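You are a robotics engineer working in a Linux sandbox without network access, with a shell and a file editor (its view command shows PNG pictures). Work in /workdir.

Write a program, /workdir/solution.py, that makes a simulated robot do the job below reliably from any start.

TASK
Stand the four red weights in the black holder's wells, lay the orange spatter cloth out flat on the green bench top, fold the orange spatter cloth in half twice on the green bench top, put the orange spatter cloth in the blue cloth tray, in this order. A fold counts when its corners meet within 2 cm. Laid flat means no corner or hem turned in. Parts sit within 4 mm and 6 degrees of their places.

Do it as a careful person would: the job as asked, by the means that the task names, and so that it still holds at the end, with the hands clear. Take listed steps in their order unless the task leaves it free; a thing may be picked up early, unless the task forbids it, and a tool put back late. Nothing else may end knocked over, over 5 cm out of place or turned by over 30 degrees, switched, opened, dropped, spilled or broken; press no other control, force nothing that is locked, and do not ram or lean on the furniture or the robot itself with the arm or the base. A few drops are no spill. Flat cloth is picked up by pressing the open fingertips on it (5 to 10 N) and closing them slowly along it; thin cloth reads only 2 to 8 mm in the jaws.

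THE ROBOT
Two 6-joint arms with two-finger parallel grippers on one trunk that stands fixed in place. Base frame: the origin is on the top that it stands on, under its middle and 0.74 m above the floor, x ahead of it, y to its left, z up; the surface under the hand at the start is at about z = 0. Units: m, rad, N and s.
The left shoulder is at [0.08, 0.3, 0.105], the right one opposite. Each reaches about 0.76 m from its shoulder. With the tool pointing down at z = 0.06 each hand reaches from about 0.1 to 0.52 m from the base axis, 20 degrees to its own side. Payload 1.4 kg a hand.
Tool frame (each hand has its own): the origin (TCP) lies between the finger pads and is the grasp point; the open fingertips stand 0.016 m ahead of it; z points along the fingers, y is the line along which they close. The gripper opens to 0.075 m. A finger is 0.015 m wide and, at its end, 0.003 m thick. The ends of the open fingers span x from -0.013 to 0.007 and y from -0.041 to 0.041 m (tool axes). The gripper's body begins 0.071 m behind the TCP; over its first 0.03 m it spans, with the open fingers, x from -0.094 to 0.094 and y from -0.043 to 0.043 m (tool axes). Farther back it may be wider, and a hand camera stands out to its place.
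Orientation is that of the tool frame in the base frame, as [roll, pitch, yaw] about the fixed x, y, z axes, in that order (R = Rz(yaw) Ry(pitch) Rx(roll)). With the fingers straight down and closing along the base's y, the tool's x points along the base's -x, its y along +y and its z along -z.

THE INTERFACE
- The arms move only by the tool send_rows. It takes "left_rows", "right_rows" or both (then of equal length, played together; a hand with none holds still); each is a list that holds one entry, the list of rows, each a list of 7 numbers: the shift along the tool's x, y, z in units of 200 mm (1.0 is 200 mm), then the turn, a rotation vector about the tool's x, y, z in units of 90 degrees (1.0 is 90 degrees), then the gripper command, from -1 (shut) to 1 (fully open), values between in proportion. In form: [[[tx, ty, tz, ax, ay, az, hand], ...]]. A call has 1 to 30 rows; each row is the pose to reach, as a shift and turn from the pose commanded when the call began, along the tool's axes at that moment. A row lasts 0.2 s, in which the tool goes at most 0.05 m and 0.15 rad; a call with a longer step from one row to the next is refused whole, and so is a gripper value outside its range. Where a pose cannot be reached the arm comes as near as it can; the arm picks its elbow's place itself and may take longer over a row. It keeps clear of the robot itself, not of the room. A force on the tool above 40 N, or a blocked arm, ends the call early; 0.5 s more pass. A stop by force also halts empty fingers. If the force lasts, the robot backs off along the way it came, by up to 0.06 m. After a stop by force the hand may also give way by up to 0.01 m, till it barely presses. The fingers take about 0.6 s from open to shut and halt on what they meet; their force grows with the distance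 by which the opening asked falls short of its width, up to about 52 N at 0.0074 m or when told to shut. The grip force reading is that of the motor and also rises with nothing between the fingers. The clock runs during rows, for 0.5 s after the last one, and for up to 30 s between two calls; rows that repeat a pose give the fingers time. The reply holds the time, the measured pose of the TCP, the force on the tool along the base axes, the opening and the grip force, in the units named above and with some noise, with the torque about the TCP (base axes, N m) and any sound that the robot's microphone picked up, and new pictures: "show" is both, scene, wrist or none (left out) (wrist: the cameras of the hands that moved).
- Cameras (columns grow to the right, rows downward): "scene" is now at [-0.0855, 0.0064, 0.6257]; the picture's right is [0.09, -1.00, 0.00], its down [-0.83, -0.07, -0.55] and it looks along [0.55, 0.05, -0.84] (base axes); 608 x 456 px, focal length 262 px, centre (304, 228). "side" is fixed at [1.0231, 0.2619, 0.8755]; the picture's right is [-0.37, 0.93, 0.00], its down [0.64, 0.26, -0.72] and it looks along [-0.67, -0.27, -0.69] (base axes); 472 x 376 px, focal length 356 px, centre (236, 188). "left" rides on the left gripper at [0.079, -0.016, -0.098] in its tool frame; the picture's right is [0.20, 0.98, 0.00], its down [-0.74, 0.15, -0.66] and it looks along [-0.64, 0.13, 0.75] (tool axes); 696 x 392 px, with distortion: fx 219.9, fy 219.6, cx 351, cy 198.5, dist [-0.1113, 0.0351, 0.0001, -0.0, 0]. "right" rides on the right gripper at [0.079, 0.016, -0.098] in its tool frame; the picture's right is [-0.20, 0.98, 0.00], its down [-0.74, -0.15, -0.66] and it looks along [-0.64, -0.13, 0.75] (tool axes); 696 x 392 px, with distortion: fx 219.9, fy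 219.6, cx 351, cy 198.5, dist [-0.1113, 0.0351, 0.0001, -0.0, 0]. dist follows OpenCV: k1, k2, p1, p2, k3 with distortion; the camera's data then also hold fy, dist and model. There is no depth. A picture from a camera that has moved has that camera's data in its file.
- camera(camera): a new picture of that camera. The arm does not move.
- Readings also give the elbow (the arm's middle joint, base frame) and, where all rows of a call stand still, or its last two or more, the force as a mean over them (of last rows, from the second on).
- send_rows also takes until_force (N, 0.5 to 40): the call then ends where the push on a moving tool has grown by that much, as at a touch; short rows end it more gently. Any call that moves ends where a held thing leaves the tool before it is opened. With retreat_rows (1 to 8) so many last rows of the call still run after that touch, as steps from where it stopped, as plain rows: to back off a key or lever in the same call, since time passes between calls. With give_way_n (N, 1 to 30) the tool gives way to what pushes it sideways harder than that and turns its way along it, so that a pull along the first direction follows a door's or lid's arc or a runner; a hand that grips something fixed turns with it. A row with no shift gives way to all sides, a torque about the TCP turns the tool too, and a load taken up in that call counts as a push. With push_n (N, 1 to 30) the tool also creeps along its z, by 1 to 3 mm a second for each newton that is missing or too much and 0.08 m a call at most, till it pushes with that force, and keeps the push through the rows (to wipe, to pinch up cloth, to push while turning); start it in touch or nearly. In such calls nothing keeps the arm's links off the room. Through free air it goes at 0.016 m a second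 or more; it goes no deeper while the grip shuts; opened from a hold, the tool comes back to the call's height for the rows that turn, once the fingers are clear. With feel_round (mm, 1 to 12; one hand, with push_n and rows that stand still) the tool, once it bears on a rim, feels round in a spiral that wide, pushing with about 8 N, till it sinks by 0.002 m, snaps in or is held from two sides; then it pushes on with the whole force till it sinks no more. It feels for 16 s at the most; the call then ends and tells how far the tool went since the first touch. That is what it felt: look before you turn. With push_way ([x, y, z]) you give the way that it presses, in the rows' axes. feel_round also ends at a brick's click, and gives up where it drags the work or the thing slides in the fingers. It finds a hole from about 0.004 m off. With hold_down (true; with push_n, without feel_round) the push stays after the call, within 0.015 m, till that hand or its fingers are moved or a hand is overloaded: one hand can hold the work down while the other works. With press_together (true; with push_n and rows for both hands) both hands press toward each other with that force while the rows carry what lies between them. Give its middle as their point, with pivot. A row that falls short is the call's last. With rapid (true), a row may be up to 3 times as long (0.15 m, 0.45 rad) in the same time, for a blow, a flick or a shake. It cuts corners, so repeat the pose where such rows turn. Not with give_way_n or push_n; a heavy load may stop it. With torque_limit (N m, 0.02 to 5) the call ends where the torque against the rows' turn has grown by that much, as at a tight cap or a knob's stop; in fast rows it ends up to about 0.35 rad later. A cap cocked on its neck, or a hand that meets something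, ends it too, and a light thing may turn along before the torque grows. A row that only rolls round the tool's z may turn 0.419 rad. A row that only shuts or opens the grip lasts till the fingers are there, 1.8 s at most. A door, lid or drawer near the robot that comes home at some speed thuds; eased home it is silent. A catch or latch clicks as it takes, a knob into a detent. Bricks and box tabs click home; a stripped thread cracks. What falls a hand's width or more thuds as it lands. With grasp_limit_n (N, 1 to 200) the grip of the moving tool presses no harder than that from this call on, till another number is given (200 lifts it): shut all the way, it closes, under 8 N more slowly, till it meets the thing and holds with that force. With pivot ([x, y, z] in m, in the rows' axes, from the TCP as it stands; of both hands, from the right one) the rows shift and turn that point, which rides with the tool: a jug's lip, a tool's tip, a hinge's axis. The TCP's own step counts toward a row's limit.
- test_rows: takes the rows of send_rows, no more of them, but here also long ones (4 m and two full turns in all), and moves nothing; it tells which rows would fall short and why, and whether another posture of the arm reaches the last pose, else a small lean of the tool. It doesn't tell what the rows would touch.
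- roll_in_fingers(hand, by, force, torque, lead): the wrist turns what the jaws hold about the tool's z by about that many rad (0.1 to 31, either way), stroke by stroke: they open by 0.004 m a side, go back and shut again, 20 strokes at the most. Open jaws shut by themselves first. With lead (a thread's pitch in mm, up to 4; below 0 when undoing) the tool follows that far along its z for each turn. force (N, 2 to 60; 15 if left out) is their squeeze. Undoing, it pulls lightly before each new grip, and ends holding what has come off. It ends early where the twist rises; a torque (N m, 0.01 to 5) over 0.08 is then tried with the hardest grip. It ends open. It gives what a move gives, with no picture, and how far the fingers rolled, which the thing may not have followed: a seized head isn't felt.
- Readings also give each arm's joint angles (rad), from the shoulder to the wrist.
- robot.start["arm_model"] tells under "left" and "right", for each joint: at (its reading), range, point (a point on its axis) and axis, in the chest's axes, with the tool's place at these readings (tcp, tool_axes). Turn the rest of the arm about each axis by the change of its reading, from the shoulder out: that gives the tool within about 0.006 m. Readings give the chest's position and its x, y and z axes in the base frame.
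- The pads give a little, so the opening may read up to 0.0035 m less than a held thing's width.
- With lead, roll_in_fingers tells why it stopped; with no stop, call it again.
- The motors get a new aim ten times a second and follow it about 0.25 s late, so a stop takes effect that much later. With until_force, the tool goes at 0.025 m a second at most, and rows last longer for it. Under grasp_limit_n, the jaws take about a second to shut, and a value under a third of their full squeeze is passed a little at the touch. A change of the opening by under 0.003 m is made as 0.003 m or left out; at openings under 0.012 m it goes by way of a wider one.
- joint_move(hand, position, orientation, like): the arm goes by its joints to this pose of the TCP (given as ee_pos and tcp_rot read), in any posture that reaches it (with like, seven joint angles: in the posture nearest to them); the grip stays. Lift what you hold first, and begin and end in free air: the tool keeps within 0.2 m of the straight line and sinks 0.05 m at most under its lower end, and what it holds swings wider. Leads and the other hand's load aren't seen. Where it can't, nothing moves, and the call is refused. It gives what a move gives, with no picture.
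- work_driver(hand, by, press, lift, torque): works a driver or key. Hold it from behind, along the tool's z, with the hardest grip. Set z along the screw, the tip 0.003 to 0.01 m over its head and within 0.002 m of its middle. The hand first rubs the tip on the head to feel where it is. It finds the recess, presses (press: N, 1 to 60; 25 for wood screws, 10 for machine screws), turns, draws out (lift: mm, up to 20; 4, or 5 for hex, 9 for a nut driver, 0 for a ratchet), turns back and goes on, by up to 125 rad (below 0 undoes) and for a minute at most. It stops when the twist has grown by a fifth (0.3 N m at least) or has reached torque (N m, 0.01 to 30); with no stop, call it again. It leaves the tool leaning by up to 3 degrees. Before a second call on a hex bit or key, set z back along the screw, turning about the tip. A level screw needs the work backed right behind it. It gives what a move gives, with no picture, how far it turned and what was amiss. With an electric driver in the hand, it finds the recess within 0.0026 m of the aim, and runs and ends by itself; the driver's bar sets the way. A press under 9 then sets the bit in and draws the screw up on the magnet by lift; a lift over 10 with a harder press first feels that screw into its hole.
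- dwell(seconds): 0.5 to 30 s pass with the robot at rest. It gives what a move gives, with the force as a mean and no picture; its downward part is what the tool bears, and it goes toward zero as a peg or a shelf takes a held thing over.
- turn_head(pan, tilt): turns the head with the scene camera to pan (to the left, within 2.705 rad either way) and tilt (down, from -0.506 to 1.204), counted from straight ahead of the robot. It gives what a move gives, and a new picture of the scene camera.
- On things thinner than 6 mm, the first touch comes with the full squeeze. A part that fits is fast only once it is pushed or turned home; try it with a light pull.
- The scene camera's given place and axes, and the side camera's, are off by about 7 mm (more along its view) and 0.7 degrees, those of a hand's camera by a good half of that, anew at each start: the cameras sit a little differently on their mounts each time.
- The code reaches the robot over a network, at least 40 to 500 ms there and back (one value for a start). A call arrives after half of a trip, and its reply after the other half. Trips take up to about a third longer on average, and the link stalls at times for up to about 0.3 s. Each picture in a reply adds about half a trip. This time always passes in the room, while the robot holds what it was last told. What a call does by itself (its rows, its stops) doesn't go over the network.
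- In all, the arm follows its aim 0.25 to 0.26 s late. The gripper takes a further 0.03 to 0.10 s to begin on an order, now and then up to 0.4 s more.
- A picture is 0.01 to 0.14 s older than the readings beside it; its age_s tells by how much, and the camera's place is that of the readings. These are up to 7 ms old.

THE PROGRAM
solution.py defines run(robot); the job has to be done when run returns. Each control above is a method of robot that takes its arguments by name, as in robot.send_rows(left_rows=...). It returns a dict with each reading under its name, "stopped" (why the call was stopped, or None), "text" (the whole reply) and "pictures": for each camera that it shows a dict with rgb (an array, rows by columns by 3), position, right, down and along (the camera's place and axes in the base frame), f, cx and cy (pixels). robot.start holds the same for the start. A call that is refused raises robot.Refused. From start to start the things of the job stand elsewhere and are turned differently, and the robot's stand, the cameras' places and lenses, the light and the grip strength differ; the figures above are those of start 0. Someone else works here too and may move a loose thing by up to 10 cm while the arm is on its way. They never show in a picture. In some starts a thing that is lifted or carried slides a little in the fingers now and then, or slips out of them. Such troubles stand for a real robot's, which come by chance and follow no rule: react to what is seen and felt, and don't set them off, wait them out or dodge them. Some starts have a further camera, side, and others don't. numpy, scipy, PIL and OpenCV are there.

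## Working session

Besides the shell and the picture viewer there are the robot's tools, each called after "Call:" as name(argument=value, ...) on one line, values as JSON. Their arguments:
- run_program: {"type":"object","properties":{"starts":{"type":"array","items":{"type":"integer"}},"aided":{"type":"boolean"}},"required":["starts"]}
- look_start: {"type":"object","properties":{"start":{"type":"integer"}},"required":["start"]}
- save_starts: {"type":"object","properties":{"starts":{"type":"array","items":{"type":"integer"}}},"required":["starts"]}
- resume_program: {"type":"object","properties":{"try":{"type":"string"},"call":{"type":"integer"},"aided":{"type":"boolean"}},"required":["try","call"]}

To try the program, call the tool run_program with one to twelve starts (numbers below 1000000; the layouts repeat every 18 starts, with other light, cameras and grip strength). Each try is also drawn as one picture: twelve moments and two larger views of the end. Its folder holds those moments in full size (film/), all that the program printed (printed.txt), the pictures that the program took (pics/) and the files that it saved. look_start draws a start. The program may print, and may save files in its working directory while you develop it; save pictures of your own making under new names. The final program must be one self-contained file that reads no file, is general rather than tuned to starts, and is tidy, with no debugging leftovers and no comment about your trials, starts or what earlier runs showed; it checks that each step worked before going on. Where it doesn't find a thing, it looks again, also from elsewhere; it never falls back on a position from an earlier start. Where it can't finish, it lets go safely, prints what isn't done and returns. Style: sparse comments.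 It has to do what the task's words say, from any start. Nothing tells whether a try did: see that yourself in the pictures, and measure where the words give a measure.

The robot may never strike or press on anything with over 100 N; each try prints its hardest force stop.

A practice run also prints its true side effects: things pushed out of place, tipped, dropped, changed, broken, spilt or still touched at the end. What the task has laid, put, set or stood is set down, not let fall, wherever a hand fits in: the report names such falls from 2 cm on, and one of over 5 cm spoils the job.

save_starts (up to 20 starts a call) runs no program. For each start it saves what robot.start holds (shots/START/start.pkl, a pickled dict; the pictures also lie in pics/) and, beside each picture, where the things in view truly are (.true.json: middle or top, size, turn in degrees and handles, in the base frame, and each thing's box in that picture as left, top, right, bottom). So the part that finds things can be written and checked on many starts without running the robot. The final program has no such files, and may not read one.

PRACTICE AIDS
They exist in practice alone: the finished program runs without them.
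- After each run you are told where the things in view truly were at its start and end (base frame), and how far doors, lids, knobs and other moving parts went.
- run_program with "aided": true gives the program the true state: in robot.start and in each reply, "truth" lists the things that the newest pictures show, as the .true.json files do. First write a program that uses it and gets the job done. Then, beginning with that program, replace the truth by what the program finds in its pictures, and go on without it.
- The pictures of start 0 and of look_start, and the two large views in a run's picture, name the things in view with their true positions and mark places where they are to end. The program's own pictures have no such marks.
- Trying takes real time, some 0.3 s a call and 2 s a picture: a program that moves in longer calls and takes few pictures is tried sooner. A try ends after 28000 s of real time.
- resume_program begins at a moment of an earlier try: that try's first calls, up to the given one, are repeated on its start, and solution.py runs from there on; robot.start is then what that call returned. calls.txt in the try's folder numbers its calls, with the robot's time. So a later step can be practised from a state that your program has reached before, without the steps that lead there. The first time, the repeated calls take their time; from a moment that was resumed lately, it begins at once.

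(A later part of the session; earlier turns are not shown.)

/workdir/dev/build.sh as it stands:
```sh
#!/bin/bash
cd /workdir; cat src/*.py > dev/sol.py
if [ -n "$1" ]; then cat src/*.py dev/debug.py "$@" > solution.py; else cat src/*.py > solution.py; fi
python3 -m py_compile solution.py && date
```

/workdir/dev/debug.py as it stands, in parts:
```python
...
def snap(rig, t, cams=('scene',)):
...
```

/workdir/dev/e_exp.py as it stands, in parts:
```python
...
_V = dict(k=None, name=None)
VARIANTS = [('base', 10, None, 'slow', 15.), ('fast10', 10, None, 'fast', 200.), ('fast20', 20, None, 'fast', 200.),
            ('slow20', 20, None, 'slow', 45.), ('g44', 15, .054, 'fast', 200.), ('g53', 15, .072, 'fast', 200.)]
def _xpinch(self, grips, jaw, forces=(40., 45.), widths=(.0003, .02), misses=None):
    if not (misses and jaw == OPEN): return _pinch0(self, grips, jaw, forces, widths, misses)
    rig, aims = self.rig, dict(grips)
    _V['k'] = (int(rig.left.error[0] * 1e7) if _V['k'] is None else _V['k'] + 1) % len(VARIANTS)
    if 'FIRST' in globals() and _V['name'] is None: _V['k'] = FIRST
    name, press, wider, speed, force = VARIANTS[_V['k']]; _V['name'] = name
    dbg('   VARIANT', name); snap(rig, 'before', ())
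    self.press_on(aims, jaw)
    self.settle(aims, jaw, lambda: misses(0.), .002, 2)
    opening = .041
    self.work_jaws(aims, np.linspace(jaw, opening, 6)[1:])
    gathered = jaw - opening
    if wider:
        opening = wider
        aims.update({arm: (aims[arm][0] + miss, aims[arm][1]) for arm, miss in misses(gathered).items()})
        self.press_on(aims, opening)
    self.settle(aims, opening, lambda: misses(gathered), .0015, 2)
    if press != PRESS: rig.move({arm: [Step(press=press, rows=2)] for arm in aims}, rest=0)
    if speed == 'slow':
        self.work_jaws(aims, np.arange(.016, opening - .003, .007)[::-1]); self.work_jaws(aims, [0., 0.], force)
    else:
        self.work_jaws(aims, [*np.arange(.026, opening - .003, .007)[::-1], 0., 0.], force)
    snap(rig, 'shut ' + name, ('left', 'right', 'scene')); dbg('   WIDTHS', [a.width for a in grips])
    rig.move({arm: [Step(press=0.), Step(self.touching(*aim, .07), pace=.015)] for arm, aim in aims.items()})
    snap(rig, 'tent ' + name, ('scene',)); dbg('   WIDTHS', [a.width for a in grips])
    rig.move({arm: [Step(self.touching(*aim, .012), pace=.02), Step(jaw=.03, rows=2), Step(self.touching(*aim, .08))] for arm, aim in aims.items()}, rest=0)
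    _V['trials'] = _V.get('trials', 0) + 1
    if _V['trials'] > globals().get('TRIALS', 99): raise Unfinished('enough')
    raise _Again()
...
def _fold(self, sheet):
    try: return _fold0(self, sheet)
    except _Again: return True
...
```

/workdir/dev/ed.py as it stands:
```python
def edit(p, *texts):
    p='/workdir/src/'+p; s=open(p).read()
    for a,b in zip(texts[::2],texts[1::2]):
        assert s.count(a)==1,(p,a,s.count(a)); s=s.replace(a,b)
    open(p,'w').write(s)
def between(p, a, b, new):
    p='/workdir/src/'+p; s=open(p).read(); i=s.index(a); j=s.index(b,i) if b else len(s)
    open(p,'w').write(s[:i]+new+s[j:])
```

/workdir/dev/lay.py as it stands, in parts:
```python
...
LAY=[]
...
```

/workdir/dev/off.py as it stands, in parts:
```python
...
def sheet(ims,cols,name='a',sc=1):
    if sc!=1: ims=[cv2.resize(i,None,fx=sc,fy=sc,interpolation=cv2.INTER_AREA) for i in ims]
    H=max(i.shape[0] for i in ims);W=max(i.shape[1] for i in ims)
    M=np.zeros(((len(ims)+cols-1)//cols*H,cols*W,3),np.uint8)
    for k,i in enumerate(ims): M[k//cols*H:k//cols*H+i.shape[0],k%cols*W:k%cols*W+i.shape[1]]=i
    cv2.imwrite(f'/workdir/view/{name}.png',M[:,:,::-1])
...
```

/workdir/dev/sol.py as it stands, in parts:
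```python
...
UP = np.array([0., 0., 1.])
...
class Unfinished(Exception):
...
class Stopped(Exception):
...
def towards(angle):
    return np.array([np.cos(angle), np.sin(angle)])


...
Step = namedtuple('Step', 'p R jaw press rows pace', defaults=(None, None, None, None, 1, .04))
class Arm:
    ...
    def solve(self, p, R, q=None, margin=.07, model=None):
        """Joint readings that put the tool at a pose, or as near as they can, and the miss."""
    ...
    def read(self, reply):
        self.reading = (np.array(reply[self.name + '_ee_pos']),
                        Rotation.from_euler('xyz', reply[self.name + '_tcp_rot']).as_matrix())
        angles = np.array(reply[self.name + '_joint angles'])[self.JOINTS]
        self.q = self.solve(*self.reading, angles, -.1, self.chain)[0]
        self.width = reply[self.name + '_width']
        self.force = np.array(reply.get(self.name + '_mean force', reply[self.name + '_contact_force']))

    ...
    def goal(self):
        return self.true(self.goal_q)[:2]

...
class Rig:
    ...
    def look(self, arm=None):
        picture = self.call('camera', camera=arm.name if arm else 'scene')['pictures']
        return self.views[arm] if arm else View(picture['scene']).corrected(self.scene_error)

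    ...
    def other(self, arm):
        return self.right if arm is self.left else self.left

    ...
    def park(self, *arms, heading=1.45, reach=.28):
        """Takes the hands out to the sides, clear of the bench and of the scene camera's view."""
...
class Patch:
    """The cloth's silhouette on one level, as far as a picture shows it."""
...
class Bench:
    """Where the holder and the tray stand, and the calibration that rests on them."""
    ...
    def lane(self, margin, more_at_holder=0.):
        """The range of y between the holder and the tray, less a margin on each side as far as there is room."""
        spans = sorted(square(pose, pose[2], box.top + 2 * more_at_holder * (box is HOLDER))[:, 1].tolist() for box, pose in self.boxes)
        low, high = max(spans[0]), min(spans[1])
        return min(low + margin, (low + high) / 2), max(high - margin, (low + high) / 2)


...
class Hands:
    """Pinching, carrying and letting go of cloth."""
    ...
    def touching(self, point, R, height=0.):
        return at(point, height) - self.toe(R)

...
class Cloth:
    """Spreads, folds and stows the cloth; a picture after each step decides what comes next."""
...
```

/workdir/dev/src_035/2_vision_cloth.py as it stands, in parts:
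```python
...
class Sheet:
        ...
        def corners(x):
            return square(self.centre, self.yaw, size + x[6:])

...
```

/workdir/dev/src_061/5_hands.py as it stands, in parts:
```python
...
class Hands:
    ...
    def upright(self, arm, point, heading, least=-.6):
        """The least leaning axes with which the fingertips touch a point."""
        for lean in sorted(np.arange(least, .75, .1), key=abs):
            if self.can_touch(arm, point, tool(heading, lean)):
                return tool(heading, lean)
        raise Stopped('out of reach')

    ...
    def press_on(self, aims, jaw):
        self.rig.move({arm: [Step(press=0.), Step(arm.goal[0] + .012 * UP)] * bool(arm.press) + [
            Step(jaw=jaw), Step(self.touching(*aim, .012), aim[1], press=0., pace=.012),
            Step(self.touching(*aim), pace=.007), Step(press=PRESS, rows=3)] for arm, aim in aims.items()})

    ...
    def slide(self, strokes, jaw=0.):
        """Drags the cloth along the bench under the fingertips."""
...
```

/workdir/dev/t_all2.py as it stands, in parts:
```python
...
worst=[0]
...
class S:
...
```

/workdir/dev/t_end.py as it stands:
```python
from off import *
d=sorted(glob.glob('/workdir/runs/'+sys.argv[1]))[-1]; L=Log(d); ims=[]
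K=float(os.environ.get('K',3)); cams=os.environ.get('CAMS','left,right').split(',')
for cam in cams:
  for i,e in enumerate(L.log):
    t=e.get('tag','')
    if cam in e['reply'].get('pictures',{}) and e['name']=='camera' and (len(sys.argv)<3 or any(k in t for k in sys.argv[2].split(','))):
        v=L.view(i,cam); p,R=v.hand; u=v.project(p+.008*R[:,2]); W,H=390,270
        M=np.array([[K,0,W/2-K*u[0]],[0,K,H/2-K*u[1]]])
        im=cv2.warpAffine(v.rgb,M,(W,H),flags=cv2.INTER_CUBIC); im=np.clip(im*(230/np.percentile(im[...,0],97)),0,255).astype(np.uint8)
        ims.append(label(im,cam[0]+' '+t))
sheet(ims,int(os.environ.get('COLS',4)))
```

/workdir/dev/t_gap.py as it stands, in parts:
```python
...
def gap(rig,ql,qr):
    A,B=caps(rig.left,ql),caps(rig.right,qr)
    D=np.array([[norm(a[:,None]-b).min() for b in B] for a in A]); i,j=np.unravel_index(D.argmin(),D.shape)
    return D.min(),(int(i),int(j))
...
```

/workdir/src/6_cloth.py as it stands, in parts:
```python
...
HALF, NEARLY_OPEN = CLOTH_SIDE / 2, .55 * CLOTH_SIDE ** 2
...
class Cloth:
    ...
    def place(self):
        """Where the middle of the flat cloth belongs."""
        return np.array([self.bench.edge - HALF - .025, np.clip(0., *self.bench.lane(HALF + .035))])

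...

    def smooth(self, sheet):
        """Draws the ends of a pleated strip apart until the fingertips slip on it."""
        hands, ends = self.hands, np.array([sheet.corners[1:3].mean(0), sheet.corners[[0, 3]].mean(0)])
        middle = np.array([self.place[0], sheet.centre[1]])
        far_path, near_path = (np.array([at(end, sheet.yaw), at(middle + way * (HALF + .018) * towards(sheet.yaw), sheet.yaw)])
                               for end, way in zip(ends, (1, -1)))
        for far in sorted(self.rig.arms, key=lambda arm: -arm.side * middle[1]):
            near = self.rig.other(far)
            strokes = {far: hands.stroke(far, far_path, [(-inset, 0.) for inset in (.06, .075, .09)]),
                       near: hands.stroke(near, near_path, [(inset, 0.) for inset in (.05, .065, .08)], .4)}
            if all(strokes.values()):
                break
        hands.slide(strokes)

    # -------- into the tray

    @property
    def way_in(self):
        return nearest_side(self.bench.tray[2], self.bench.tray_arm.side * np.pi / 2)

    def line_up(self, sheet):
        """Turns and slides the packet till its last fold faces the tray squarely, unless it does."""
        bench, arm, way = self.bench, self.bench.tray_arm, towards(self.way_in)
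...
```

```bash
cd /workdir/dev; CAMS=left,right K=3 python3 t_end.py '065*'; grep -v "fit\|PRESSED\|GATHERED\|TRAYAT" ../runs/065_start170/dbg.txt | cut -c1-190
```

```text
[135 0]    true resumed [[0.575, 0.165, 0.003], [0.569, 0.164, 0.005], [0.16, 0.158, 0.003], [0.162, 0.16, 0.001]]
[136 0]    TRUE [[0.575, 0.165, 0.003], [0.569, 0.164, 0.005], [0.16, 0.158, 0.003], [0.162, 0.16, 0.001]] 0.5 gaps [  3   6 407 409 413 415]
[136 0]    SHEET c [0.3662 0.058 ] yaw 0.01 d [0.4152 0.4157] w [0.2084 0.2089] flaw 0.0045 area 0.515
[136 0] > turn_strip [.] 
[136 0] < turn_strip False
[136 0] > fold [.] 
[138 384]    DRIFT [ 0.0043 -0.0049] cloth only [ 0.0053 -0.0048] hand [0.3656 0.1578 0.0648]
[138 384]    DRIFT [-0.0118  0.0045] cloth only [-0.0144  0.0048] hand [ 0.3659 -0.0347  0.0647]
[138 384]    VARIANT g44
[138 384]    true before [[0.575, 0.165, 0.003], [0.569, 0.164, 0.005], [0.16, 0.158, 0.003], [0.162, 0.16, 0.001]] 0.5
[140 388]    true misses [[0.575, 0.165, 0.003], [0.569, 0.164, 0.005], [0.16, 0.157, 0.003], [0.161, 0.16, 0.001]]
[140 388]    MISSES 0.000 {'left': [-0.2, -11.7], 'right': [-5.1, -2.3]}
[142 391]    true misses [[0.574, 0.164, 0.003], [0.569, 0.163, 0.005], [0.16, 0.157, 0.003], [0.161, 0.16, 0.001]]
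[142 391]    MISSES 0.000 {'left': [5.0, 10.4], 'right': [-1.8, -2.2]}
[145 397]    true misses [[0.555, 0.165, 0.003], [0.55, 0.164, 0.005], [0.177, 0.158, 0.002], [0.179, 0.16, 0.001]]
[145 397]    MISSES 0.034 {'left': [-1.1, -0.0], 'right': [-3.4, -0.1]}
[147 400]    true misses [[0.56, 0.166, 0.003], [0.555, 0.165, 0.005], [0.171, 0.157, 0.002], [0.173, 0.159, 0.001]]
[147 400]    MISSES 0.034 {'left': [-0.1, -0.0], 'right': [1.4, 0.0]}
[152 409]    true shut g44 [[0.543, 0.164, 0.003], [0.538, 0.163, 0.005], [0.191, 0.159, 0.003], [0.194, 0.161, 0.001]] 0.43
[152 409]    WIDTHS [0.0066, 0.0042]
[154 413]    true tent g44 [[0.515, 0.17, 0.003], [0.51, 0.168, 0.005], [0.222, 0.169, 0.003], [0.225, 0.171, 0.001]] 0.37
[154 413]    WIDTHS [0.0039, 0.0042]
[158 432]    TRUE [[0.519, 0.173, 0.003], [0.514, 0.171, 0.005], [0.221, 0.172, 0.002], [0.224, 0.173, 0.001]] 0.38 gaps [  3   6 290 293 295 298]
[158 432]    SHEET c [0.3677 0.0682] yaw -0.00 d [0.3312 0.2996] w [0.21   0.2075] flaw 0.0066 area 0.391
[158 432] > smooth [.] 
[158 432] > slide [.] 
[159 438] REACH left  row 25 (row 25: the arm would meet the other arm; short by 0.03 m and 0.052 rad)
[159 438] REACH right row 25 (row 25: the arm would meet the other arm; short by 0.024 m and 0.035 rad)
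[159 438] !! Stopped left hand out of reach, approached as far as the arm can
[159 438] > set_down [] 
[159 438] RECOVER left hand out of reach, approached as far as the arm can
[160 439] STOPPED stopped in row 1 (left hand): the arm was blocked (arm near the other arm); the commanded pose is now the measured one
[160 439] TEXT stops so far: 1
[160 439] !! Stopped stopped in row 1 (left hand): the arm was blocked (arm near the other arm); the commanded pose is now the measured one
[161 441] REACH left  row 6 (row 6: the arm would meet the other arm; short by 0.011 m and 0.0 rad)
[161 441] TEXT stops so far: 1
[161 441] !! Stopped left hand out of reach, approached as far as the arm can
[162 444] TEXT stops so far: 1
[163 449] TEXT stops so far: 1
[163 449] SHORT left goal [0.0938 0.5781 0.14  ] is [0.0996 0.5848 0.1526]
[164 450] TEXT stops so far: 1
[165 451] TEXT stops so far: 1
[166 451]    TRUE [[0.519, 0.173, 0.003], [0.514, 0.171, 0.005], [0.221, 0.172, 0.002], [0.224, 0.173, 0.001]] 0.38 gaps [  3   6 290 293 295 298]
[166 451]    SHEET c [0.3678 0.0683] yaw -0.00 d [0.3312 0.2998] w [0.2101 0.2074] flaw 0.0067 area 0.390
[166 451] > smooth [.] 
[166 451] > slide [.] 
[167 457] REACH left  row 25 (row 25: the arm would meet the other arm; short by 0.03 m and 0.052 rad)
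[167 457] REACH right row 25 (row 25: the arm would meet the other arm; short by 0.024 m and 0.035 rad)
[167 457] TEXT stops so far: 1
[167 457] !! Stopped left hand out of reach, approached as far as the arm can
[167 457] > set_down [] 
[167 457] RECOVER left hand out of reach, approached as far as the arm can
[168 458] STOPPED stopped in row 1 (left hand): the arm was blocked (hand on the other arm); the commanded pose is now the measured one
[168 458] TEXT stops so far: 2
[168 458] !! Stopped stopped in row 1 (left hand): the arm was blocked (hand on the other arm); the commanded pose is now the measured one
[169 460] TEXT stops so far: 2
[170 466] TEXT stops so far: 2
[171 467] TEXT stops so far: 2
[172 468] TEXT stops so far: 2
[173 468]    TRUE [[0.519, 0.173, 0.003], [0.514, 0.171, 0.005], [0.221, 0.172, 0.002], [0.224, 0.173, 0.001]] 0.38 gaps [  3   6 290 293 295 298]
[173 468]    SHEET c [0.3679 0.0682] yaw -0.00 d [0.3312 0.2998] w [0.2102 0.2075] flaw 0.0067 area 0.390
[173 468] > smooth [.] 
[173 468] > slide [.] 
[174 474] REACH left  row 25 (row 25: the arm would meet the other arm; short by 0.021 m and 0.035 rad)
[174 474] REACH right row 25 (row 25: the arm would meet the other arm; short by 0.03 m and 0.035 rad)
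[174 474] TEXT stops so far: 2
[174 474] !! Stopped left hand out of reach, approached as far as the arm can
[174 474] > set_down [] 
[174 474] RECOVER left hand out of reach, approached as far as the arm can
[175 475] STOPPED stopped in row 1 (left hand): the arm was blocked (hand on the other arm); the commanded pose is now the measured one
[175 475] TEXT stops so far: 3
[175 475] !! Stopped stopped in row 1 (left hand): the arm was blocked (hand on the other arm); the commanded pose is now the measured one
[176 477] TEXT stops so far: 3
[177 483] TEXT stops so far: 3
[178 484] TEXT stops so far: 3
[179 485] TEXT stops so far: 3
[180 485]    TRUE [[0.519, 0.173, 0.003], [0.514, 0.171, 0.005], [0.221, 0.172, 0.002], [0.224, 0.173, 0.001]] 0.38 gaps [  3   6 290 293 295 298]
[180 485]    SHEET c [0.3678 0.0682] yaw -0.00 d [0.331  0.2996] w [0.2101 0.2076] flaw 0.0066 area 0.391
[180 485] real 306
```

```bash
cd /workdir/dev; cat > /tmp/p.py <<'E'
from ed import *
between('6_cloth.py', "    def smooth(self, sheet):", "    # -------- into the tray", '''    def smooth(self, sheet):
        """Draws the ends of a pleated strip apart until the fingertips slip on it."""
        middle, strokes = np.array([self.place[0], sheet.centre[1]]), {}
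        for arm, ahead in zip(sorted(self.rig.arms, key=lambda arm: -arm.side * middle[1]), (1, -1)):
            way = ahead * towards(sheet.yaw)
            points = sheet.centre + (sheet.depths.mean() / 2 - .06) * way, middle + (HALF - .042) * way
            strokes[arm] = [(point, self.hands.upright(arm, point, sheet.yaw - arm.side * np.pi / 2, .1)) for point in points]
        self.hands.slide(strokes)

''')
edit('5_hands.py', "Step(arm.goal[0] + .012 * UP)] * bool(arm.press) + [", "Step(arm.goal[0] + .012 * UP), Step(rows=2)] * bool(arm.press) + [")
E
PYTHONPATH=. python3 /tmp/p.py; grep -n "def smooth" -B3 -A14 ../src/6_cloth.py
cat > t_sm.py <<'E'
import re
src=open('t_all2.py').read()
print(src[:1800])
E
python3 t_sm.py
```

```text
388-        hands.slide(strokes)
389-        return True
390-
391:    def smooth(self, sheet):
392-        """Draws the ends of a pleated strip apart until the fingertips slip on it."""
393-        middle, strokes = np.array([self.place[0], sheet.centre[1]]), {}
394-        for arm, ahead in zip(sorted(self.rig.arms, key=lambda arm: -arm.side * middle[1]), (1, -1)):
395-            way = ahead * towards(sheet.yaw)
396-            points = sheet.centre + (sheet.depths.mean() / 2 - .06) * way, middle + (HALF - .042) * way
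397-            strokes[arm] = [(point, self.hands.upright(arm, point, sheet.yaw - arm.side * np.pi / 2, .1)) for point in points]
398-        self.hands.slide(strokes)
399-
400-    # -------- into the tray
401-
402-    @property
403-    def way_in(self):
404-        return nearest_side(self.bench.tray[2], self.bench.tray_arm.side * np.pi / 2)
405-
"""reach of all cloth steps on all layouts, against a fake robot"""
from t_gap import *
from lay import LAY
import time
L=Log('/workdir/runs/032_start4'); rig=L.rig
for a in rig.arms: a.error[:]=0
worst=[0]
def call(name,**kw):
    for a in rig.arms: a.q=a.goal_q; a.width=W[0]
    rig.views={a:None for a in rig.arms}
    return {'stopped':None}
W=[.0025]
rig.call=call
_c=Arm.command
def command(self,p,R,press):
    worst[0]=max(worst[0],self.solve(p,R,self.goal_q,.03)[1]); r=_c(self,p,R,press); Q[self.name].append(self.goal_q); return r
Q={'left':[],'right':[]}; G=[(1,0)]
_m=Rig.move
def move(s,plans,*a,**k):
    for v in Q.values(): v.clear()
    _m(s,plans,*a,**k)
    if len(plans)==2: G[0]=min([G[0]]+[gap(rig,a,b) for a,b in zip(Q['left'],Q['right'])])
Rig.move=move
Arm.command=command
class S:
    def __init__(s,c,yaw,size):
        s.centre=np.array(c[:2]); s.yaw=yaw; s.corners=square(s.centre,s.yaw,size); s.bows=np.zeros(4); s.depths=np.full(2,size[0]); s.widths=np.full(2,size[1])
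    def drift(s,*a): return np.zeros(2)
    def turned_in(s,*a): return 0
Cloth.misses=lambda s,sheet,g:{}
last=[0]; _s=Hands.stroke; info=['']
def stroke(s,arm,path,spots,*a):
    last[0]=path; P=_s(s,arm,path,spots,*a)
    if P:
        sp=(P[0][0]-path[0][:2])@turn(UP*path[0][2])[:2,:2]
        info[0]+=' %s(%.0f,%.0f)h%.1f..%.1f l%.1f'%(arm.name[0],*(1000*sp),bearing(-P[0][1][:,0]),bearing(-P[-1][1][:,0]),max(np.arccos(-R[2,2]) for _,R in P))
    else: info[0]+=' x'
    return P
Hands.stroke=stroke

import sol
class FP(Patch):
    def __init__(s,*a,**k):
        x,y=np.meshgrid(np.arange(-.205,.206,.005),np.arange(-.205,.206,.005)); P=np.c_[x.ravel(),y.ravel()]
        s.points=P+CEN[0]; s.rim=s.points[np.abs(P).max(1)>.203]; s.area=.168
CEN=[0]; sol.Patch=FP; rig.look=lambda *a:None
```

```bash
cd /workdir/dev; tail -n +42 t_all2.py; cat t_gap.py | head -30
```

```text
class FP(Patch):
    def __init__(s,*a,**k):
        x,y=np.meshgrid(np.arange(-.205,.206,.005),np.arange(-.205,.206,.005)); P=np.c_[x.ravel(),y.ravel()]
        s.points=P+CEN[0]; s.rim=s.points[np.abs(P).max(1)>.203]; s.area=.168
CEN=[0]; sol.Patch=FP; rig.look=lambda *a:None
def take(s,grips,*a):
    poses={arm:(g.tip+g.offset,g.axes) for arm,g in grips.items()}; s.hands.hover(poses)
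    for arm,g in grips.items(): s.hands.twist[arm]=bearing(-g.axes[:,0])-bearing(g.inward)
    s.hands.pinch(poses,.04)
Cloth.take=take
Cloth.take_second=lambda *a:True
for k in map(int,sys.argv[1:]) if sys.argv[1:] else range(18):
    b=Bench(rig); b.holder,b.tray,b.edge=np.array(LAY[k]['holder']),np.array(LAY[k]['tray']),LAY[k]['far']-.005; b.holder_arm,b.tray_arm=rig.right,rig.left; b.survey=lambda:None
    for a in rig.arms: a.obstacles=b.obstacles
    c=Cloth(rig,b); out=['%d y%.3f'%(k,c.place[1])]; t=time.time(); CEN[0]=c.place+[.005,0]; p=FP()
    def do(n,f,park=True):
        if park: rig.park(*rig.arms)
        worst[0]=0; info[0]=''; G[0]=(1,0)
        try: f(); out.append(n+info[0]+(' gap %.3f%s'%G[0] if G[0][0]<.135 else '')+(' MISS %.3f'%worst[0] if worst[0]>.002 else ''))
        except Stopped as e: out.append(n+' !'+str(e))
    for ahead in 1,-1:
        for arm in rig.arms:
            o=rig.other(arm)
            if c.apex_arm(arm) is not o: continue
            d={a:c.grip_near(a,t_,p.inward(t_),True) for a,w in((arm,ahead),(o,-ahead)) for t_ in [p.corner([w,a.side])[0]]}
            if max(g.cost for g in d.values())>3: out.append('x'); continue
            do('diag%d%s'%(ahead,arm.name[0]),lambda:c.take_opposite(p,d)); do('apex',lambda:c.take_apex(arm,.5),False)
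    do('back',lambda:[rig.park(rig.left,heading=h+.6,reach=.37) for h in(1.45,1.,1.9)])
    for arm in rig.arms:
        def f():
            pt=b.tray[:2] if arm.side>0 else c.place
            c.take({arm:c.grip_near(arm,pt,towards(0.),False)}); c.take_far_end(arm)
        do('hang'+arm.name[0],f)
    print(' | '.join(out),'%.0fs'%(time.time()-t),flush=True)
from off import *
def caps(a,q):
    P,_,p,R=a.links(q)
    segs=[(P[1],P[2]),(P[2],P[3]),(P[3],P[4]),(P[4],p-.086*R[:,2]),(p-.086*R[:,2]-.06*R[:,0],p-.086*R[:,2]+.06*R[:,0])]
    return [np.linspace(a,b,12) for a,b in segs]
def gap(rig,ql,qr):
    A,B=caps(rig.left,ql),caps(rig.right,qr)
    D=np.array([[norm(a[:,None]-b).min() for b in B] for a in A]); i,j=np.unravel_index(D.argmin(),D.shape)
    return D.min(),(int(i),int(j))
if __name__=='__main__':
  for d in sorted(glob.glob('/workdir/runs/04*')):
    if not os.path.exists(d+'/log.pkl'): continue
    L=Log(d)
    for e in L.log:
        r=e['reply']; k=[v for k,v in r.items() if 'out of reach' in k and 'other arm' in str(v)]
        if k or 'other arm' in str(r.get('stopped')):
            print(d[-12:],e['n'],'%.3f %s'%gap(L.rig,e['arms']['left']['q'],e['arms']['right']['q']),np.round(r['left_ee_pos'],2),np.round(r['right_ee_pos'],2),str(k or r['stopped'])[-50:])
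```

```bash
cd /workdir/dev; ./build.sh >/dev/null; head -40 t_all2.py > t_sm.py; cat >> t_sm.py <<'E'
for k in range(18):
    b=Bench(rig); b.holder,b.tray,b.edge=np.array(LAY[k]['holder']),np.array(LAY[k]['tray']),LAY[k]['far']-.005; b.holder_arm,b.tray_arm=rig.right,rig.left; b.survey=lambda:None
    for a in rig.arms: a.obstacles=b.obstacles
    c=Cloth(rig,b); out=['%d'%k]
    for side in 1,-1:
        y=np.clip(.05*side,*b.lane(HALF/2+.035,.07))
        for d in (.3,.34):
            rig.park(*rig.arms); worst[0]=0; G[0]=(1,0)
            try: c.smooth(S([c.place[0],y],0.,(d,.205))); out.append('y%.2f d%.2f gap %.3f%s'%(y,d,*G[0])+(' MISS %.3f'%worst[0] if worst[0]>.002 else ''))
            except Stopped as e: out.append('y%.2f !'%y+str(e))
    print(' | '.join(out),flush=True)
E
python3 t_sm.py; python3 t_gap.py 2>&1 | head -8
```

```text
0 | y0.05 d0.30 gap 0.037(1, 2) | y0.05 d0.34 gap 0.050(1, 2) | y-0.05 d0.30 gap 0.037(2, 1) | y-0.05 d0.34 gap 0.050(2, 1)
1 | y0.05 d0.30 gap 0.037(1, 2) | y0.05 d0.34 gap 0.050(1, 2) | y-0.03 d0.30 gap 0.031(2, 1) | y-0.03 d0.34 gap 0.052(2, 1)
2 | y0.05 d0.30 gap 0.037(1, 2) | y0.05 d0.34 gap 0.050(1, 2) | y-0.03 d0.30 gap 0.031(2, 1) | y-0.03 d0.34 gap 0.052(2, 1)
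3 | y0.05 d0.30 gap 0.044(1, 2) | y0.05 d0.34 gap 0.051(1, 2) | y-0.05 d0.30 gap 0.044(2, 1) | y-0.05 d0.34 gap 0.051(2, 1)
4 | y0.04 d0.30 gap 0.031(1, 2) | y0.04 d0.34 gap 0.051(1, 2) | y-0.05 d0.30 gap 0.037(2, 1) | y-0.05 d0.34 gap 0.050(2, 1)
5 | y0.04 d0.30 gap 0.031(1, 2) | y0.04 d0.34 gap 0.051(1, 2) | y-0.05 d0.30 gap 0.037(2, 1) | y-0.05 d0.34 gap 0.050(2, 1)
6 | y0.17 !out of reach | y0.17 !out of reach | y0.17 !out of reach | y0.17 !out of reach
7 | y0.05 d0.30 gap 0.037(1, 2) | y0.05 d0.34 gap 0.050(1, 2) | y-0.03 d0.30 gap 0.031(2, 1) | y-0.03 d0.34 gap 0.052(2, 1)
8 | y0.05 d0.30 gap 0.037(1, 2) | y0.05 d0.34 gap 0.050(1, 2) | y-0.03 d0.30 gap 0.031(2, 1) | y-0.03 d0.34 gap 0.052(2, 1)
9 | y0.05 d0.30 gap 0.037(1, 2) | y0.05 d0.34 gap 0.050(1, 2) | y-0.03 d0.30 gap 0.031(2, 1) | y-0.03 d0.34 gap 0.052(2, 1)
10 | y0.05 d0.30 gap 0.037(1, 2) | y0.05 d0.34 gap 0.050(1, 2) | y-0.03 d0.30 gap 0.031(2, 1) | y-0.03 d0.34 gap 0.052(2, 1)
11 | y-0.02 !out of reach | y-0.02 !out of reach | y-0.05 d0.30 gap 0.044(2, 1) | y-0.05 d0.34 gap 0.051(2, 1)
12 | y0.05 d0.30 gap 0.037(1, 2) | y0.05 d0.34 gap 0.050(1, 2) | y-0.03 d0.30 gap 0.031(2, 1) | y-0.03 d0.34 gap 0.052(2, 1)
13 | y0.05 d0.30 gap 0.037(1, 2) | y0.05 d0.34 gap 0.050(1, 2) | y-0.03 d0.30 gap 0.031(2, 1) | y-0.03 d0.34 gap 0.052(2, 1)
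14 | y0.02 d0.30 gap 0.048(1, 2) | y0.02 d0.34 gap 0.069(1, 2) | y-0.05 d0.30 gap 0.037(2, 1) | y-0.05 d0.34 gap 0.050(2, 1)
15 | y0.05 d0.30 gap 0.037(1, 2) | y0.05 d0.34 gap 0.050(1, 2) | y-0.03 d0.30 gap 0.031(2, 1) | y-0.03 d0.34 gap 0.052(2, 1)
16 | y0.05 d0.30 gap 0.037(1, 2) | y0.05 d0.34 gap 0.050(1, 2) | y-0.03 d0.30 gap 0.031(2, 1) | y-0.03 d0.34 gap 0.052(2, 1)
17 | y0.05 d0.30 gap 0.037(1, 2) | y0.05 d0.34 gap 0.050(1, 2) | y-0.03 d0.30 gap 0.031(2, 1) | y-0.03 d0.34 gap 0.052(2, 1)
040_start128 235 0.111 (4, 4) [0.47 0.22 0.11] [0.37 0.06 0.11] t the other arm; short by 0.014 m and 0.017 rad)']
040_start128 236 0.111 (4, 4) [0.47 0.22 0.11] [0.37 0.06 0.11] t the other arm; short by 0.013 m and 0.017 rad)']
040_start128 237 0.111 (4, 4) [0.47 0.22 0.11] [0.37 0.06 0.11] t the other arm; short by 0.014 m and 0.017 rad)']
040_start128 238 0.111 (4, 4) [0.47 0.22 0.11] [0.37 0.06 0.11] t the other arm; short by 0.008 m and 0.035 rad)']
040_start128 246 0.100 (4, 4) [0.48 0.22 0.1 ] [0.39 0.08 0.09] eet the other arm; short by 0.008 m and 0.0 rad)']
040_start128 247 0.100 (4, 4) [0.48 0.22 0.1 ] [0.39 0.08 0.09] t the other arm; short by 0.015 m and 0.017 rad)']
040_start128 248 0.101 (4, 4) [0.48 0.22 0.1 ] [0.39 0.08 0.09] t the other arm; short by 0.008 m and 0.017 rad)']
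040_start128 249 0.101 (4, 4) [0.48 0.22 0.1 ] [0.39 0.08 0.09] t the other arm; short by 0.008 m and 0.035 rad)']
```

```bash
cd /workdir/dev; head -40 t_all2.py > t_sm.py; cat >> t_sm.py <<'E'
import itertools
res=[]
cases=[(0,.05),(1,-.03),(6,.17),(11,-.02),(11,-.05),(14,.02),(3,.05)]
Cs=[]
for k,y in cases:
    b=Bench(rig); b.holder,b.tray,b.edge=np.array(LAY[k]['holder']),np.array(LAY[k]['tray']),LAY[k]['far']-.005; b.holder_arm,b.tray_arm=rig.right,rig.left
    Cs.append((Cloth(rig,b),y))
for fh,fl,nh,nl in itertools.product((0,.5,1.),(-.6,.3),(0,.5,1.,1.57),(.3,.5)):
    gs=[]
    for c,y in Cs:
        for a in rig.arms: a.obstacles=c.bench.obstacles
        best=0
        for far in rig.arms:
            near=rig.other(far); x=c.place[0]
            try:
                q={}
                for arm,s,h,l in (far,1,fh,fl),(near,-1,nh,nl):
                    P=[np.array([x+s*e,y]) for e in (.105,.175)]
                    R=[c.hands.upright(arm,p,-arm.side*h,l) for p in P]
                    q[arm.name]=[arm.solve(c.hands.touching(p,r,z),r)[0] for p,r in zip(P,R) for z in (0,.1)]
                g=min(gap(rig,a,b)[0] for a,b in zip(q['left'],q['right']))
                if g>abs(best): best=g*(1 if far.side*y<0 else -1)
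            except Stopped: pass
        gs.append(best)
    print(fh,fl,nh,nl,np.round(gs,3),flush=True)
E
python3 t_sm.py
```

```text
0 -0.6 0 0.3 [ 0.092 -0.086  0.     0.     0.    -0.088  0.   ]
0 -0.6 0 0.5 [-0.099  0.     0.     0.     0.     0.     0.   ]
0 -0.6 0.5 0.3 [ 0.094 -0.089  0.     0.     0.    -0.091  0.   ]
0 -0.6 0.5 0.5 [0.121 0.104 0.    0.    0.    0.107 0.   ]
0 -0.6 1.0 0.3 [ 0.095 -0.089  0.     0.     0.    -0.092  0.   ]
0 -0.6 1.0 0.5 [ 0.124 -0.13   0.     0.     0.    -0.13   0.   ]
0 -0.6 1.57 0.3 [ 0.093 -0.088  0.     0.     0.    -0.09   0.   ]
0 -0.6 1.57 0.5 [ 0.124 -0.122  0.     0.     0.    -0.124  0.   ]
0 0.3 0 0.3 [ 0.092 -0.079  0.     0.     0.    -0.081  0.   ]
0 0.3 0 0.5 [-0.093  0.     0.     0.     0.     0.     0.   ]
0 0.3 0.5 0.3 [0.094 0.084 0.    0.    0.    0.084 0.   ]
0 0.3 0.5 0.5 [0.121 0.104 0.    0.    0.    0.107 0.   ]
0 0.3 1.0 0.3 [0.095 0.086 0.    0.    0.    0.085 0.   ]
0 0.3 1.0 0.5 [ 0.124 -0.123  0.     0.     0.    -0.125  0.   ]
0 0.3 1.57 0.3 [0.093 0.084 0.    0.    0.    0.083 0.   ]
0 0.3 1.57 0.5 [ 0.124 -0.114  0.     0.     0.    -0.116  0.   ]
0.5 -0.6 0 0.3 [ 0.099 -0.082  0.     0.     0.    -0.084  0.   ]
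0.5 -0.6 0 0.5 [-0.097  0.     0.     0.     0.     0.     0.   ]
0.5 -0.6 0.5 0.3 [0.102 0.097 0.    0.    0.    0.097 0.   ]
0.5 -0.6 0.5 0.5 [0.138 0.134 0.    0.    0.    0.134 0.   ]
0.5 -0.6 1.0 0.3 [0.102 0.097 0.    0.    0.    0.098 0.   ]
0.5 -0.6 1.0 0.5 [0.14  0.137 0.    0.    0.    0.138 0.   ]
0.5 -0.6 1.57 0.3 [0.101 0.096 0.    0.    0.    0.096 0.   ]
0.5 -0.6 1.57 0.5 [0.132 0.128 0.    0.    0.    0.128 0.   ]
0.5 0.3 0 0.3 [ 0.099 -0.081  0.     0.     0.    -0.083  0.   ]
0.5 0.3 0 0.5 [-0.095  0.     0.     0.     0.     0.     0.   ]
0.5 0.3 0.5 0.3 [0.102 0.097 0.    0.    0.    0.097 0.   ]
0.5 0.3 0.5 0.5 [0.138 0.134 0.    0.    0.    0.134 0.   ]
0.5 0.3 1.0 0.3 [0.102 0.097 0.    0.    0.    0.098 0.   ]
0.5 0.3 1.0 0.5 [0.14  0.137 0.    0.    0.    0.138 0.   ]
0.5 0.3 1.57 0.3 [0.101 0.096 0.    0.    0.    0.096 0.   ]
0.5 0.3 1.57 0.5 [0.132 0.128 0.    0.    0.    0.128 0.   ]
1.0 -0.6 0 0.3 [ 0.108 -0.078  0.     0.     0.    -0.08   0.   ]
1.0 -0.6 0 0.5 [-0.092  0.     0.     0.     0.     0.     0.   ]
1.0 -0.6 0.5 0.3 [0.11  0.106 0.    0.    0.    0.098 0.   ]
1.0 -0.6 0.5 0.5 [0.147 0.142 0.    0.    0.    0.135 0.   ]
1.0 -0.6 1.0 0.3 [0.111 0.106 0.    0.    0.    0.099 0.   ]
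1.0 -0.6 1.0 0.5 [0.151 0.146 0.    0.    0.    0.14  0.   ]
1.0 -0.6 1.57 0.3 [0.109 0.104 0.    0.    0.    0.098 0.   ]
1.0 -0.6 1.57 0.5 [0.141 0.137 0.    0.    0.    0.13  0.   ]
1.0 0.3 0 0.3 [ 0.108 -0.082  0.     0.     0.    -0.085  0.   ]
1.0 0.3 0 0.5 [-0.096  0.     0.     0.     0.     0.     0.   ]
1.0 0.3 0.5 0.3 [0.11  0.106 0.    0.    0.    0.098 0.   ]
1.0 0.3 0.5 0.5 [0.147 0.142 0.    0.    0.    0.135 0.   ]
1.0 0.3 1.0 0.3 [0.111 0.106 0.    0.    0.    0.099 0.   ]
1.0 0.3 1.0 0.5 [0.151 0.146 0.    0.    0.    0.14  0.   ]
1.0 0.3 1.57 0.3 [0.109 0.104 0.    0.    0.    0.098 0.   ]
1.0 0.3 1.57 0.5 [0.141 0.137 0.    0.    0.    0.13  0.   ]
```

```bash
cd /workdir/dev; cat > /tmp/p.py <<'E'
from ed import *
between('6_cloth.py', "    def smooth(self, sheet):", "    # -------- into the tray", '''    def smooth(self, sheet):
        """Draws the ends of a pleated strip apart; the near one goes first, which makes room for the other hand."""
        hands, x, (near_y, far_y) = self.hands, self.place[0], (sheet.corners[[0, 1], 1] + sheet.corners[[3, 2], 1]) / 2

        def stroke(arm, y, start, end, least_lean):
            with suppress(Stopped):
                return [(point, hands.upright(arm, point, -arm.side, least_lean)) for point in np.array([(start, y), (end, y)])]

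        options = ({arm: stroke(arm, near_y, sheet.corners[[0, 3], 0].mean() + inset, x - HALF + inset, .5)}
                   for inset in (.05, .065, .08, .095) for arm in sorted(self.rig.arms, key=lambda arm: -arm.side * near_y))
        strokes = next((option for option in options if all(option.values())), {None: None})
        hands.slide(strokes)
        (near, (_, held)), = strokes.items()
        far, end = self.rig.other(near), Patch(self.rig.look()).rim[:, 0].max(initial=x)
        hands.slide({near: [held, held], far: stroke(far, far_y, end - .05, x + HALF - .025, -.6)})

''')
E
PYTHONPATH=. python3 /tmp/p.py; ./build.sh >/dev/null; head -40 t_all2.py > t_sm.py; cat >> t_sm.py <<'E'
class FP:
    def __init__(s,*a): s.rim=np.array([[END[0],0.]])
END=[0]; sol.Patch=FP; rig.look=lambda *a:None
_sl=Hands.slide
def sl(s,strokes,*a):
    info[0]+=' '+''.join('%s%.2f'%(a_.name[0],v[-1][0][0]) for a_,v in strokes.items() if v); return _sl(s,strokes,*a)
Hands.slide=sl
for k in (0,1,3,6,11,14,17):
    b=Bench(rig); b.holder,b.tray,b.edge=np.array(LAY[k]['holder']),np.array(LAY[k]['tray']),LAY[k]['far']-.005; b.holder_arm,b.tray_arm=rig.right,rig.left; b.survey=lambda:None
    for a in rig.arms: a.obstacles=b.obstacles
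    c=Cloth(rig,b); out=['%d'%k]
    for side in 1,-1:
        y=np.clip(.05*side,*b.lane(HALF/2+.035,.07))
        for d in (.3,):
            rig.park(*rig.arms); worst[0]=0; G[0]=(1,0); END[0]=c.place[0]+d/2; info[0]=''
            try: c.smooth(S([c.place[0],y],0.,(d,.205))); out.append('y%.2f d%.2f gap %.3f%s'%(y,d,*G[0])+info[0]+(' MISS %.3f'%worst[0] if worst[0]>.002 else ''))
            except Stopped as e: out.append('y%.2f !'%y+str(e)+info[0])
    print(' | '.join(out),flush=True)
E
python3 t_sm.py
```

```text
0 | y0.05 d0.30 gap 0.181(2, 1) l0.21 l0.21r0.54 | y-0.05 d0.30 gap 0.181(1, 2) r0.21 r0.21l0.54
1 | y0.05 d0.30 gap 0.181(2, 1) l0.21 l0.21r0.54 | y-0.03 d0.30 gap 0.172(1, 2) r0.21 r0.21l0.54
3 | y0.05 d0.30 gap 0.189(4, 1) l0.15 l0.15r0.49 | y-0.05 d0.30 gap 0.189(1, 4) r0.15 r0.15l0.49
6 | y0.17 d0.30 gap 0.076(0, 2) r0.21 r0.21l0.54 | y0.17 d0.30 gap 0.076(0, 2) r0.21 r0.21l0.54
11 | y-0.02 d0.30 gap 0.177(1, 4) r0.15 r0.15l0.49 | y-0.05 d0.30 gap 0.189(1, 4) r0.15 r0.15l0.49
14 | y0.02 d0.30 gap 0.161(4, 1) l0.21 l0.21r0.54 | y-0.05 d0.30 gap 0.181(1, 2) r0.21 r0.21l0.54
17 | y0.05 d0.30 gap 0.181(2, 1) l0.21 l0.21r0.54 | y-0.03 d0.30 gap 0.172(1, 2) r0.21 r0.21l0.54
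```

```bash
cd /workdir/dev; cat > /tmp/p.py <<'E'
from ed import *
edit('6_cloth.py', """                   for inset in (.05, .065, .08, .095) for arm in sorted(self.rig.arms, key=lambda arm: -arm.side * near_y))
""", """                   for arm in sorted(self.rig.arms, key=lambda arm: -arm.side * near_y) for inset in (.05, .065, .08, .095))
""")
E
PYTHONPATH=. python3 /tmp/p.py; ./build.sh >/dev/null; python3 t_sm.py; cat > r.py <<'E'
FIRST = 5
def _stop(self, *a): raise Unfinished('enough')
Cloth.spread = Cloth.set_down = _stop
def _fold2(self, sheet):
    if _V['name']: raise Unfinished('enough')
    return _fold(self, sheet)
Cloth.fold = _fold2
E
python3 resume.py 061_start170 134 dev/trace.py dev/e_all.py dev/e_exp.py dev/r.py
```

```text
0 | y0.05 d0.30 gap 0.181(2, 1) l0.21 l0.21r0.54 | y-0.05 d0.30 gap 0.181(1, 2) r0.21 r0.21l0.54
1 | y0.05 d0.30 gap 0.181(2, 1) l0.21 l0.21r0.54 | y-0.03 d0.30 gap 0.172(1, 2) r0.21 r0.21l0.54
3 | y0.05 d0.30 gap 0.189(4, 1) l0.15 l0.15r0.49 | y-0.05 d0.30 gap 0.189(1, 4) r0.15 r0.15l0.49
6 | y0.17 !out of reach l0.23 l0.23 | y0.17 !out of reach l0.23 l0.23
11 | y-0.02 d0.30 gap 0.177(1, 4) r0.15 r0.15l0.49 | y-0.05 d0.30 gap 0.189(1, 4) r0.15 r0.15l0.49
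14 | y0.02 d0.30 gap 0.161(4, 1) l0.21 l0.21r0.54 | y-0.05 d0.30 gap 0.181(1, 2) r0.21 r0.21l0.54
17 | y0.05 d0.30 gap 0.181(2, 1) l0.21 l0.21r0.54 | y-0.03 d0.30 gap 0.172(1, 2) r0.21 r0.21l0.54
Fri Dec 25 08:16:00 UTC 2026
```

Call:
resume_program(try="061_start170", call=134, aided=true)

```text
start 170: the program ran to its end; ended at 466 s after 36 calls; force stops 0; side effects: none; picture: runs/066_start170/film.png
truly, at the start (base frame, m): red cloth weight middle [0.511, -0.265, 0.023], turned -124.0 degrees; red cloth weight middle [0.497, -0.357, 0.023], turned 36.0 degrees; red cloth weight middle [0.529, -0.193, 0.023], turned -121.0 degrees; red cloth weight middle [0.393, -0.461, 0.023], turned 165.0 degrees; orange spatter cloth middle [0.367, 0.081, 0.022], its own corners [[0.417, -0.04, 0.001], [0.457, 0.091, 0.012], [0.239, 0.158, 0.001], [0.388, -0.015, 0.017]], 19% lying open; green bench top top [0.235, 0.05, 0.0], turned 90.0 degrees; cloth tray top [0.377, 0.435, 0.004], turned 60.0 degrees; blue cloth tray middle [0.377, 0.435, 0.015], turned 60.0 degrees
truly, at the end (base frame, m): red cloth weight middle [0.347, -0.348, 0.028], turned -134.0 degrees; red cloth weight middle [0.272, -0.347, 0.028], turned 25.0 degrees; red cloth weight middle [0.346, -0.274, 0.028], turned -128.0 degrees; red cloth weight middle [0.273, -0.274, 0.028], turned -162.0 degrees; orange spatter cloth middle [0.371, 0.08, 0.002], its own corners [[0.568, 0.193, 0.003], [0.564, 0.191, 0.005], [0.168, 0.174, 0.002], [0.17, 0.175, 0.001]], 50% lying open; green bench top top [0.235, 0.05, 0.0], turned 90.0 degrees; cloth tray top [0.377, 0.435, 0.004], turned 60.0 degrees; blue cloth tray middle [0.377, 0.435, 0.015], turned 60.0 degrees
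enough
```

```bash
cd /workdir/dev; grep -v "fit\|PRESSED\|GATHERED\|TRAYAT" ../runs/066_start170/dbg.txt | cut -c1-190
```

```text
[135 0]    true resumed [[0.575, 0.165, 0.003], [0.569, 0.164, 0.005], [0.16, 0.158, 0.003], [0.162, 0.16, 0.001]]
[136 0]    TRUE [[0.575, 0.165, 0.003], [0.569, 0.164, 0.005], [0.16, 0.158, 0.003], [0.162, 0.16, 0.001]] 0.5 gaps [  3   6 407 409 413 415]
[136 0]    SHEET c [0.3662 0.058 ] yaw 0.01 d [0.4152 0.4157] w [0.2084 0.2089] flaw 0.0045 area 0.515
[136 0] > turn_strip [.] 
[136 0] < turn_strip False
[136 0] > fold [.] 
[138 384]    DRIFT [ 0.0047 -0.0048] cloth only [ 0.0052 -0.0047] hand [0.3653 0.1579 0.0649]
[138 384]    DRIFT [-0.0116  0.0042] cloth only [-0.0142  0.0044] hand [ 0.3659 -0.0343  0.0654]
[138 384]    VARIANT g53
[138 384]    true before [[0.575, 0.165, 0.003], [0.569, 0.164, 0.005], [0.16, 0.158, 0.003], [0.162, 0.16, 0.001]] 0.5
[140 388]    true misses [[0.575, 0.165, 0.003], [0.569, 0.164, 0.005], [0.16, 0.157, 0.003], [0.161, 0.159, 0.001]]
[140 388]    MISSES 0.000 {'left': [-0.0, -8.9], 'right': [-5.0, -2.5]}
[142 391]    true misses [[0.574, 0.165, 0.003], [0.569, 0.163, 0.005], [0.16, 0.157, 0.003], [0.161, 0.159, 0.001]]
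[142 391]    MISSES 0.000 {'left': [4.4, 7.3], 'right': [-1.4, 0.5]}
[145 398]    true misses [[0.556, 0.168, 0.003], [0.551, 0.167, 0.005], [0.18, 0.16, 0.003], [0.182, 0.162, 0.001]]
[145 398]    MISSES 0.034 {'left': [1.2, 0.0], 'right': [0.4, 0.0]}
[147 402]    true misses [[0.557, 0.17, 0.003], [0.552, 0.168, 0.005], [0.178, 0.163, 0.002], [0.18, 0.165, 0.001]]
[147 402]    MISSES 0.034 {'left': [1.6, 0.0], 'right': [0.7, 0.0]}
[149 405]    true misses [[0.557, 0.17, 0.003], [0.552, 0.168, 0.005], [0.178, 0.163, 0.002], [0.18, 0.165, 0.001]]
[149 405]    MISSES 0.034 {'left': [0.6, 0.0], 'right': [0.8, 0.0]}
[151 416] STOPPED stopped in row 7 (left hand): the held thing left the tool; the commanded pose is now the measured one
[151 416] !! Stopped stopped in row 7 (left hand): the held thing left the tool; the commanded pose is now the measured one
[155 417]    true shut g53 [[0.53, 0.177, 0.003], [0.526, 0.176, 0.005], [0.209, 0.168, 0.002], [0.21, 0.169, 0.001]] 0.41
[155 417]    WIDTHS [0.0042, 0.0051]
[157 420]    true tent g53 [[0.505, 0.184, 0.002], [0.501, 0.182, 0.004], [0.246, 0.183, 0.002], [0.248, 0.184, 0.001]] 0.35
[157 420]    WIDTHS [0.0042, 0.0042]
[163 432]    TRUE [[0.515, 0.191, 0.003], [0.51, 0.188, 0.005], [0.247, 0.184, 0.002], [0.248, 0.184, 0.001]] 0.38 gaps [  1   6 262 263 267 268]
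[163 432]    SHEET c [0.381  0.0852] yaw 0.02 d [0.3417 0.2707] w [0.2096 0.2091] flaw 0.0186 area 0.383
[163 432] > smooth [.] 
[163 432] > slide [.] 
[166 445]    true smooth [[0.516, 0.19, 0.003], [0.512, 0.187, 0.005], [0.178, 0.181, 0.002], [0.179, 0.182, 0.001]]
[166 445] > slide [.] 
[170 465]    TRUE [[0.568, 0.193, 0.003], [0.564, 0.191, 0.005], [0.168, 0.174, 0.002], [0.17, 0.175, 0.001]] 0.5 gaps [  2   5 394 396 398 400]
[170 465]    SHEET c [0.3707 0.08  ] yaw 0.04 d [0.4196 0.4022] w [0.2101 0.2089] flaw 0.0073 area 0.508
[170 465] > turn_strip [.] 
[170 465] < turn_strip False
[170 465] real 348
```

```bash
cd /workdir/dev; cat > /tmp/p.py <<'E'
from ed import *
between('6_cloth.py', "    def smooth(self, sheet):", "    # -------- into the tray", '''    def smooth(self, sheet):
        """Draws the ends of a pleated strip apart; the near one goes first, which makes room for the other hand."""
        hands, x, (near_y, far_y) = self.hands, self.place[0], (sheet.corners[[0, 1], 1] + sheet.corners[[3, 2], 1]) / 2

        def stroke(arm, y, start, end, way, least_lean):
            for inset in .05, .065, .08, .095:
                with suppress(Stopped):
                    return [(point, hands.upright(arm, point, -arm.side, least_lean))
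                            for point in np.array([(start - way * inset, y), (x + way * (end - inset), y)])]
            raise Stopped('out of reach')

        near, far = sorted(self.rig.arms, key=lambda arm: -arm.side * near_y)
        poses = stroke(near, near_y, sheet.corners[[0, 3], 0].mean(), HALF, -1, .5)
        hands.slide({near: poses})
        start = Patch(self.rig.look()).rim[:, 0].max(initial=x)
        hands.slide({near: poses[1:] * 2, far: stroke(far, far_y, start, HALF + .025, 1, -.6)})

''')
E
PYTHONPATH=. python3 /tmp/p.py; ./build.sh >/dev/null; python3 t_sm.py
python3 - <<'E'
s=open('/workdir/dev/e_exp.py').read()
a=s.index('VARIANTS = ['); b=s.index('def _xpinch')
s=s[:a]+"VARIANTS = [('g37', 15, None, 'fast', 200.), ('g44', 15, .054, 'fast', 200.), ('g53', 15, .072, 'fast', 200.)]\n"+s[b:]
s=s.replace("snap(rig, 'shut ' + name, ('left', 'right', 'scene'))","snap(rig, 'shut ' + name, ('left', 'right', 'scene'))")
s+="TMAX = 880\n"
open('/workdir/dev/e_exp.py','w').write(s)
E
./build.sh dev/trace.py dev/e_all.py dev/e_exp.py; cp -r ../src src_067
```

```text
0 | y0.05 d0.30 gap 0.181(2, 1) l0.21 l0.21r0.54 | y-0.05 d0.30 gap 0.181(1, 2) r0.21 r0.21l0.54
1 | y0.05 d0.30 gap 0.181(2, 1) l0.21 l0.21r0.54 | y-0.03 d0.30 gap 0.172(1, 2) r0.21 r0.21l0.54
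3 | y0.05 d0.30 gap 0.189(4, 1) l0.15 l0.15r0.49 | y-0.05 d0.30 gap 0.189(1, 4) r0.15 r0.15l0.49
6 | y0.17 !out of reach l0.23 | y0.17 !out of reach l0.23
11 | y-0.02 d0.30 gap 0.177(1, 4) r0.15 r0.15l0.49 | y-0.05 d0.30 gap 0.189(1, 4) r0.15 r0.15l0.49
14 | y0.02 d0.30 gap 0.161(4, 1) l0.21 l0.21r0.54 | y-0.05 d0.30 gap 0.181(1, 2) r0.21 r0.21l0.54
17 | y0.05 d0.30 gap 0.181(2, 1) l0.21 l0.21r0.54 | y-0.03 d0.30 gap 0.172(1, 2) r0.21 r0.21l0.54
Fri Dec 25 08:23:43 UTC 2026
```

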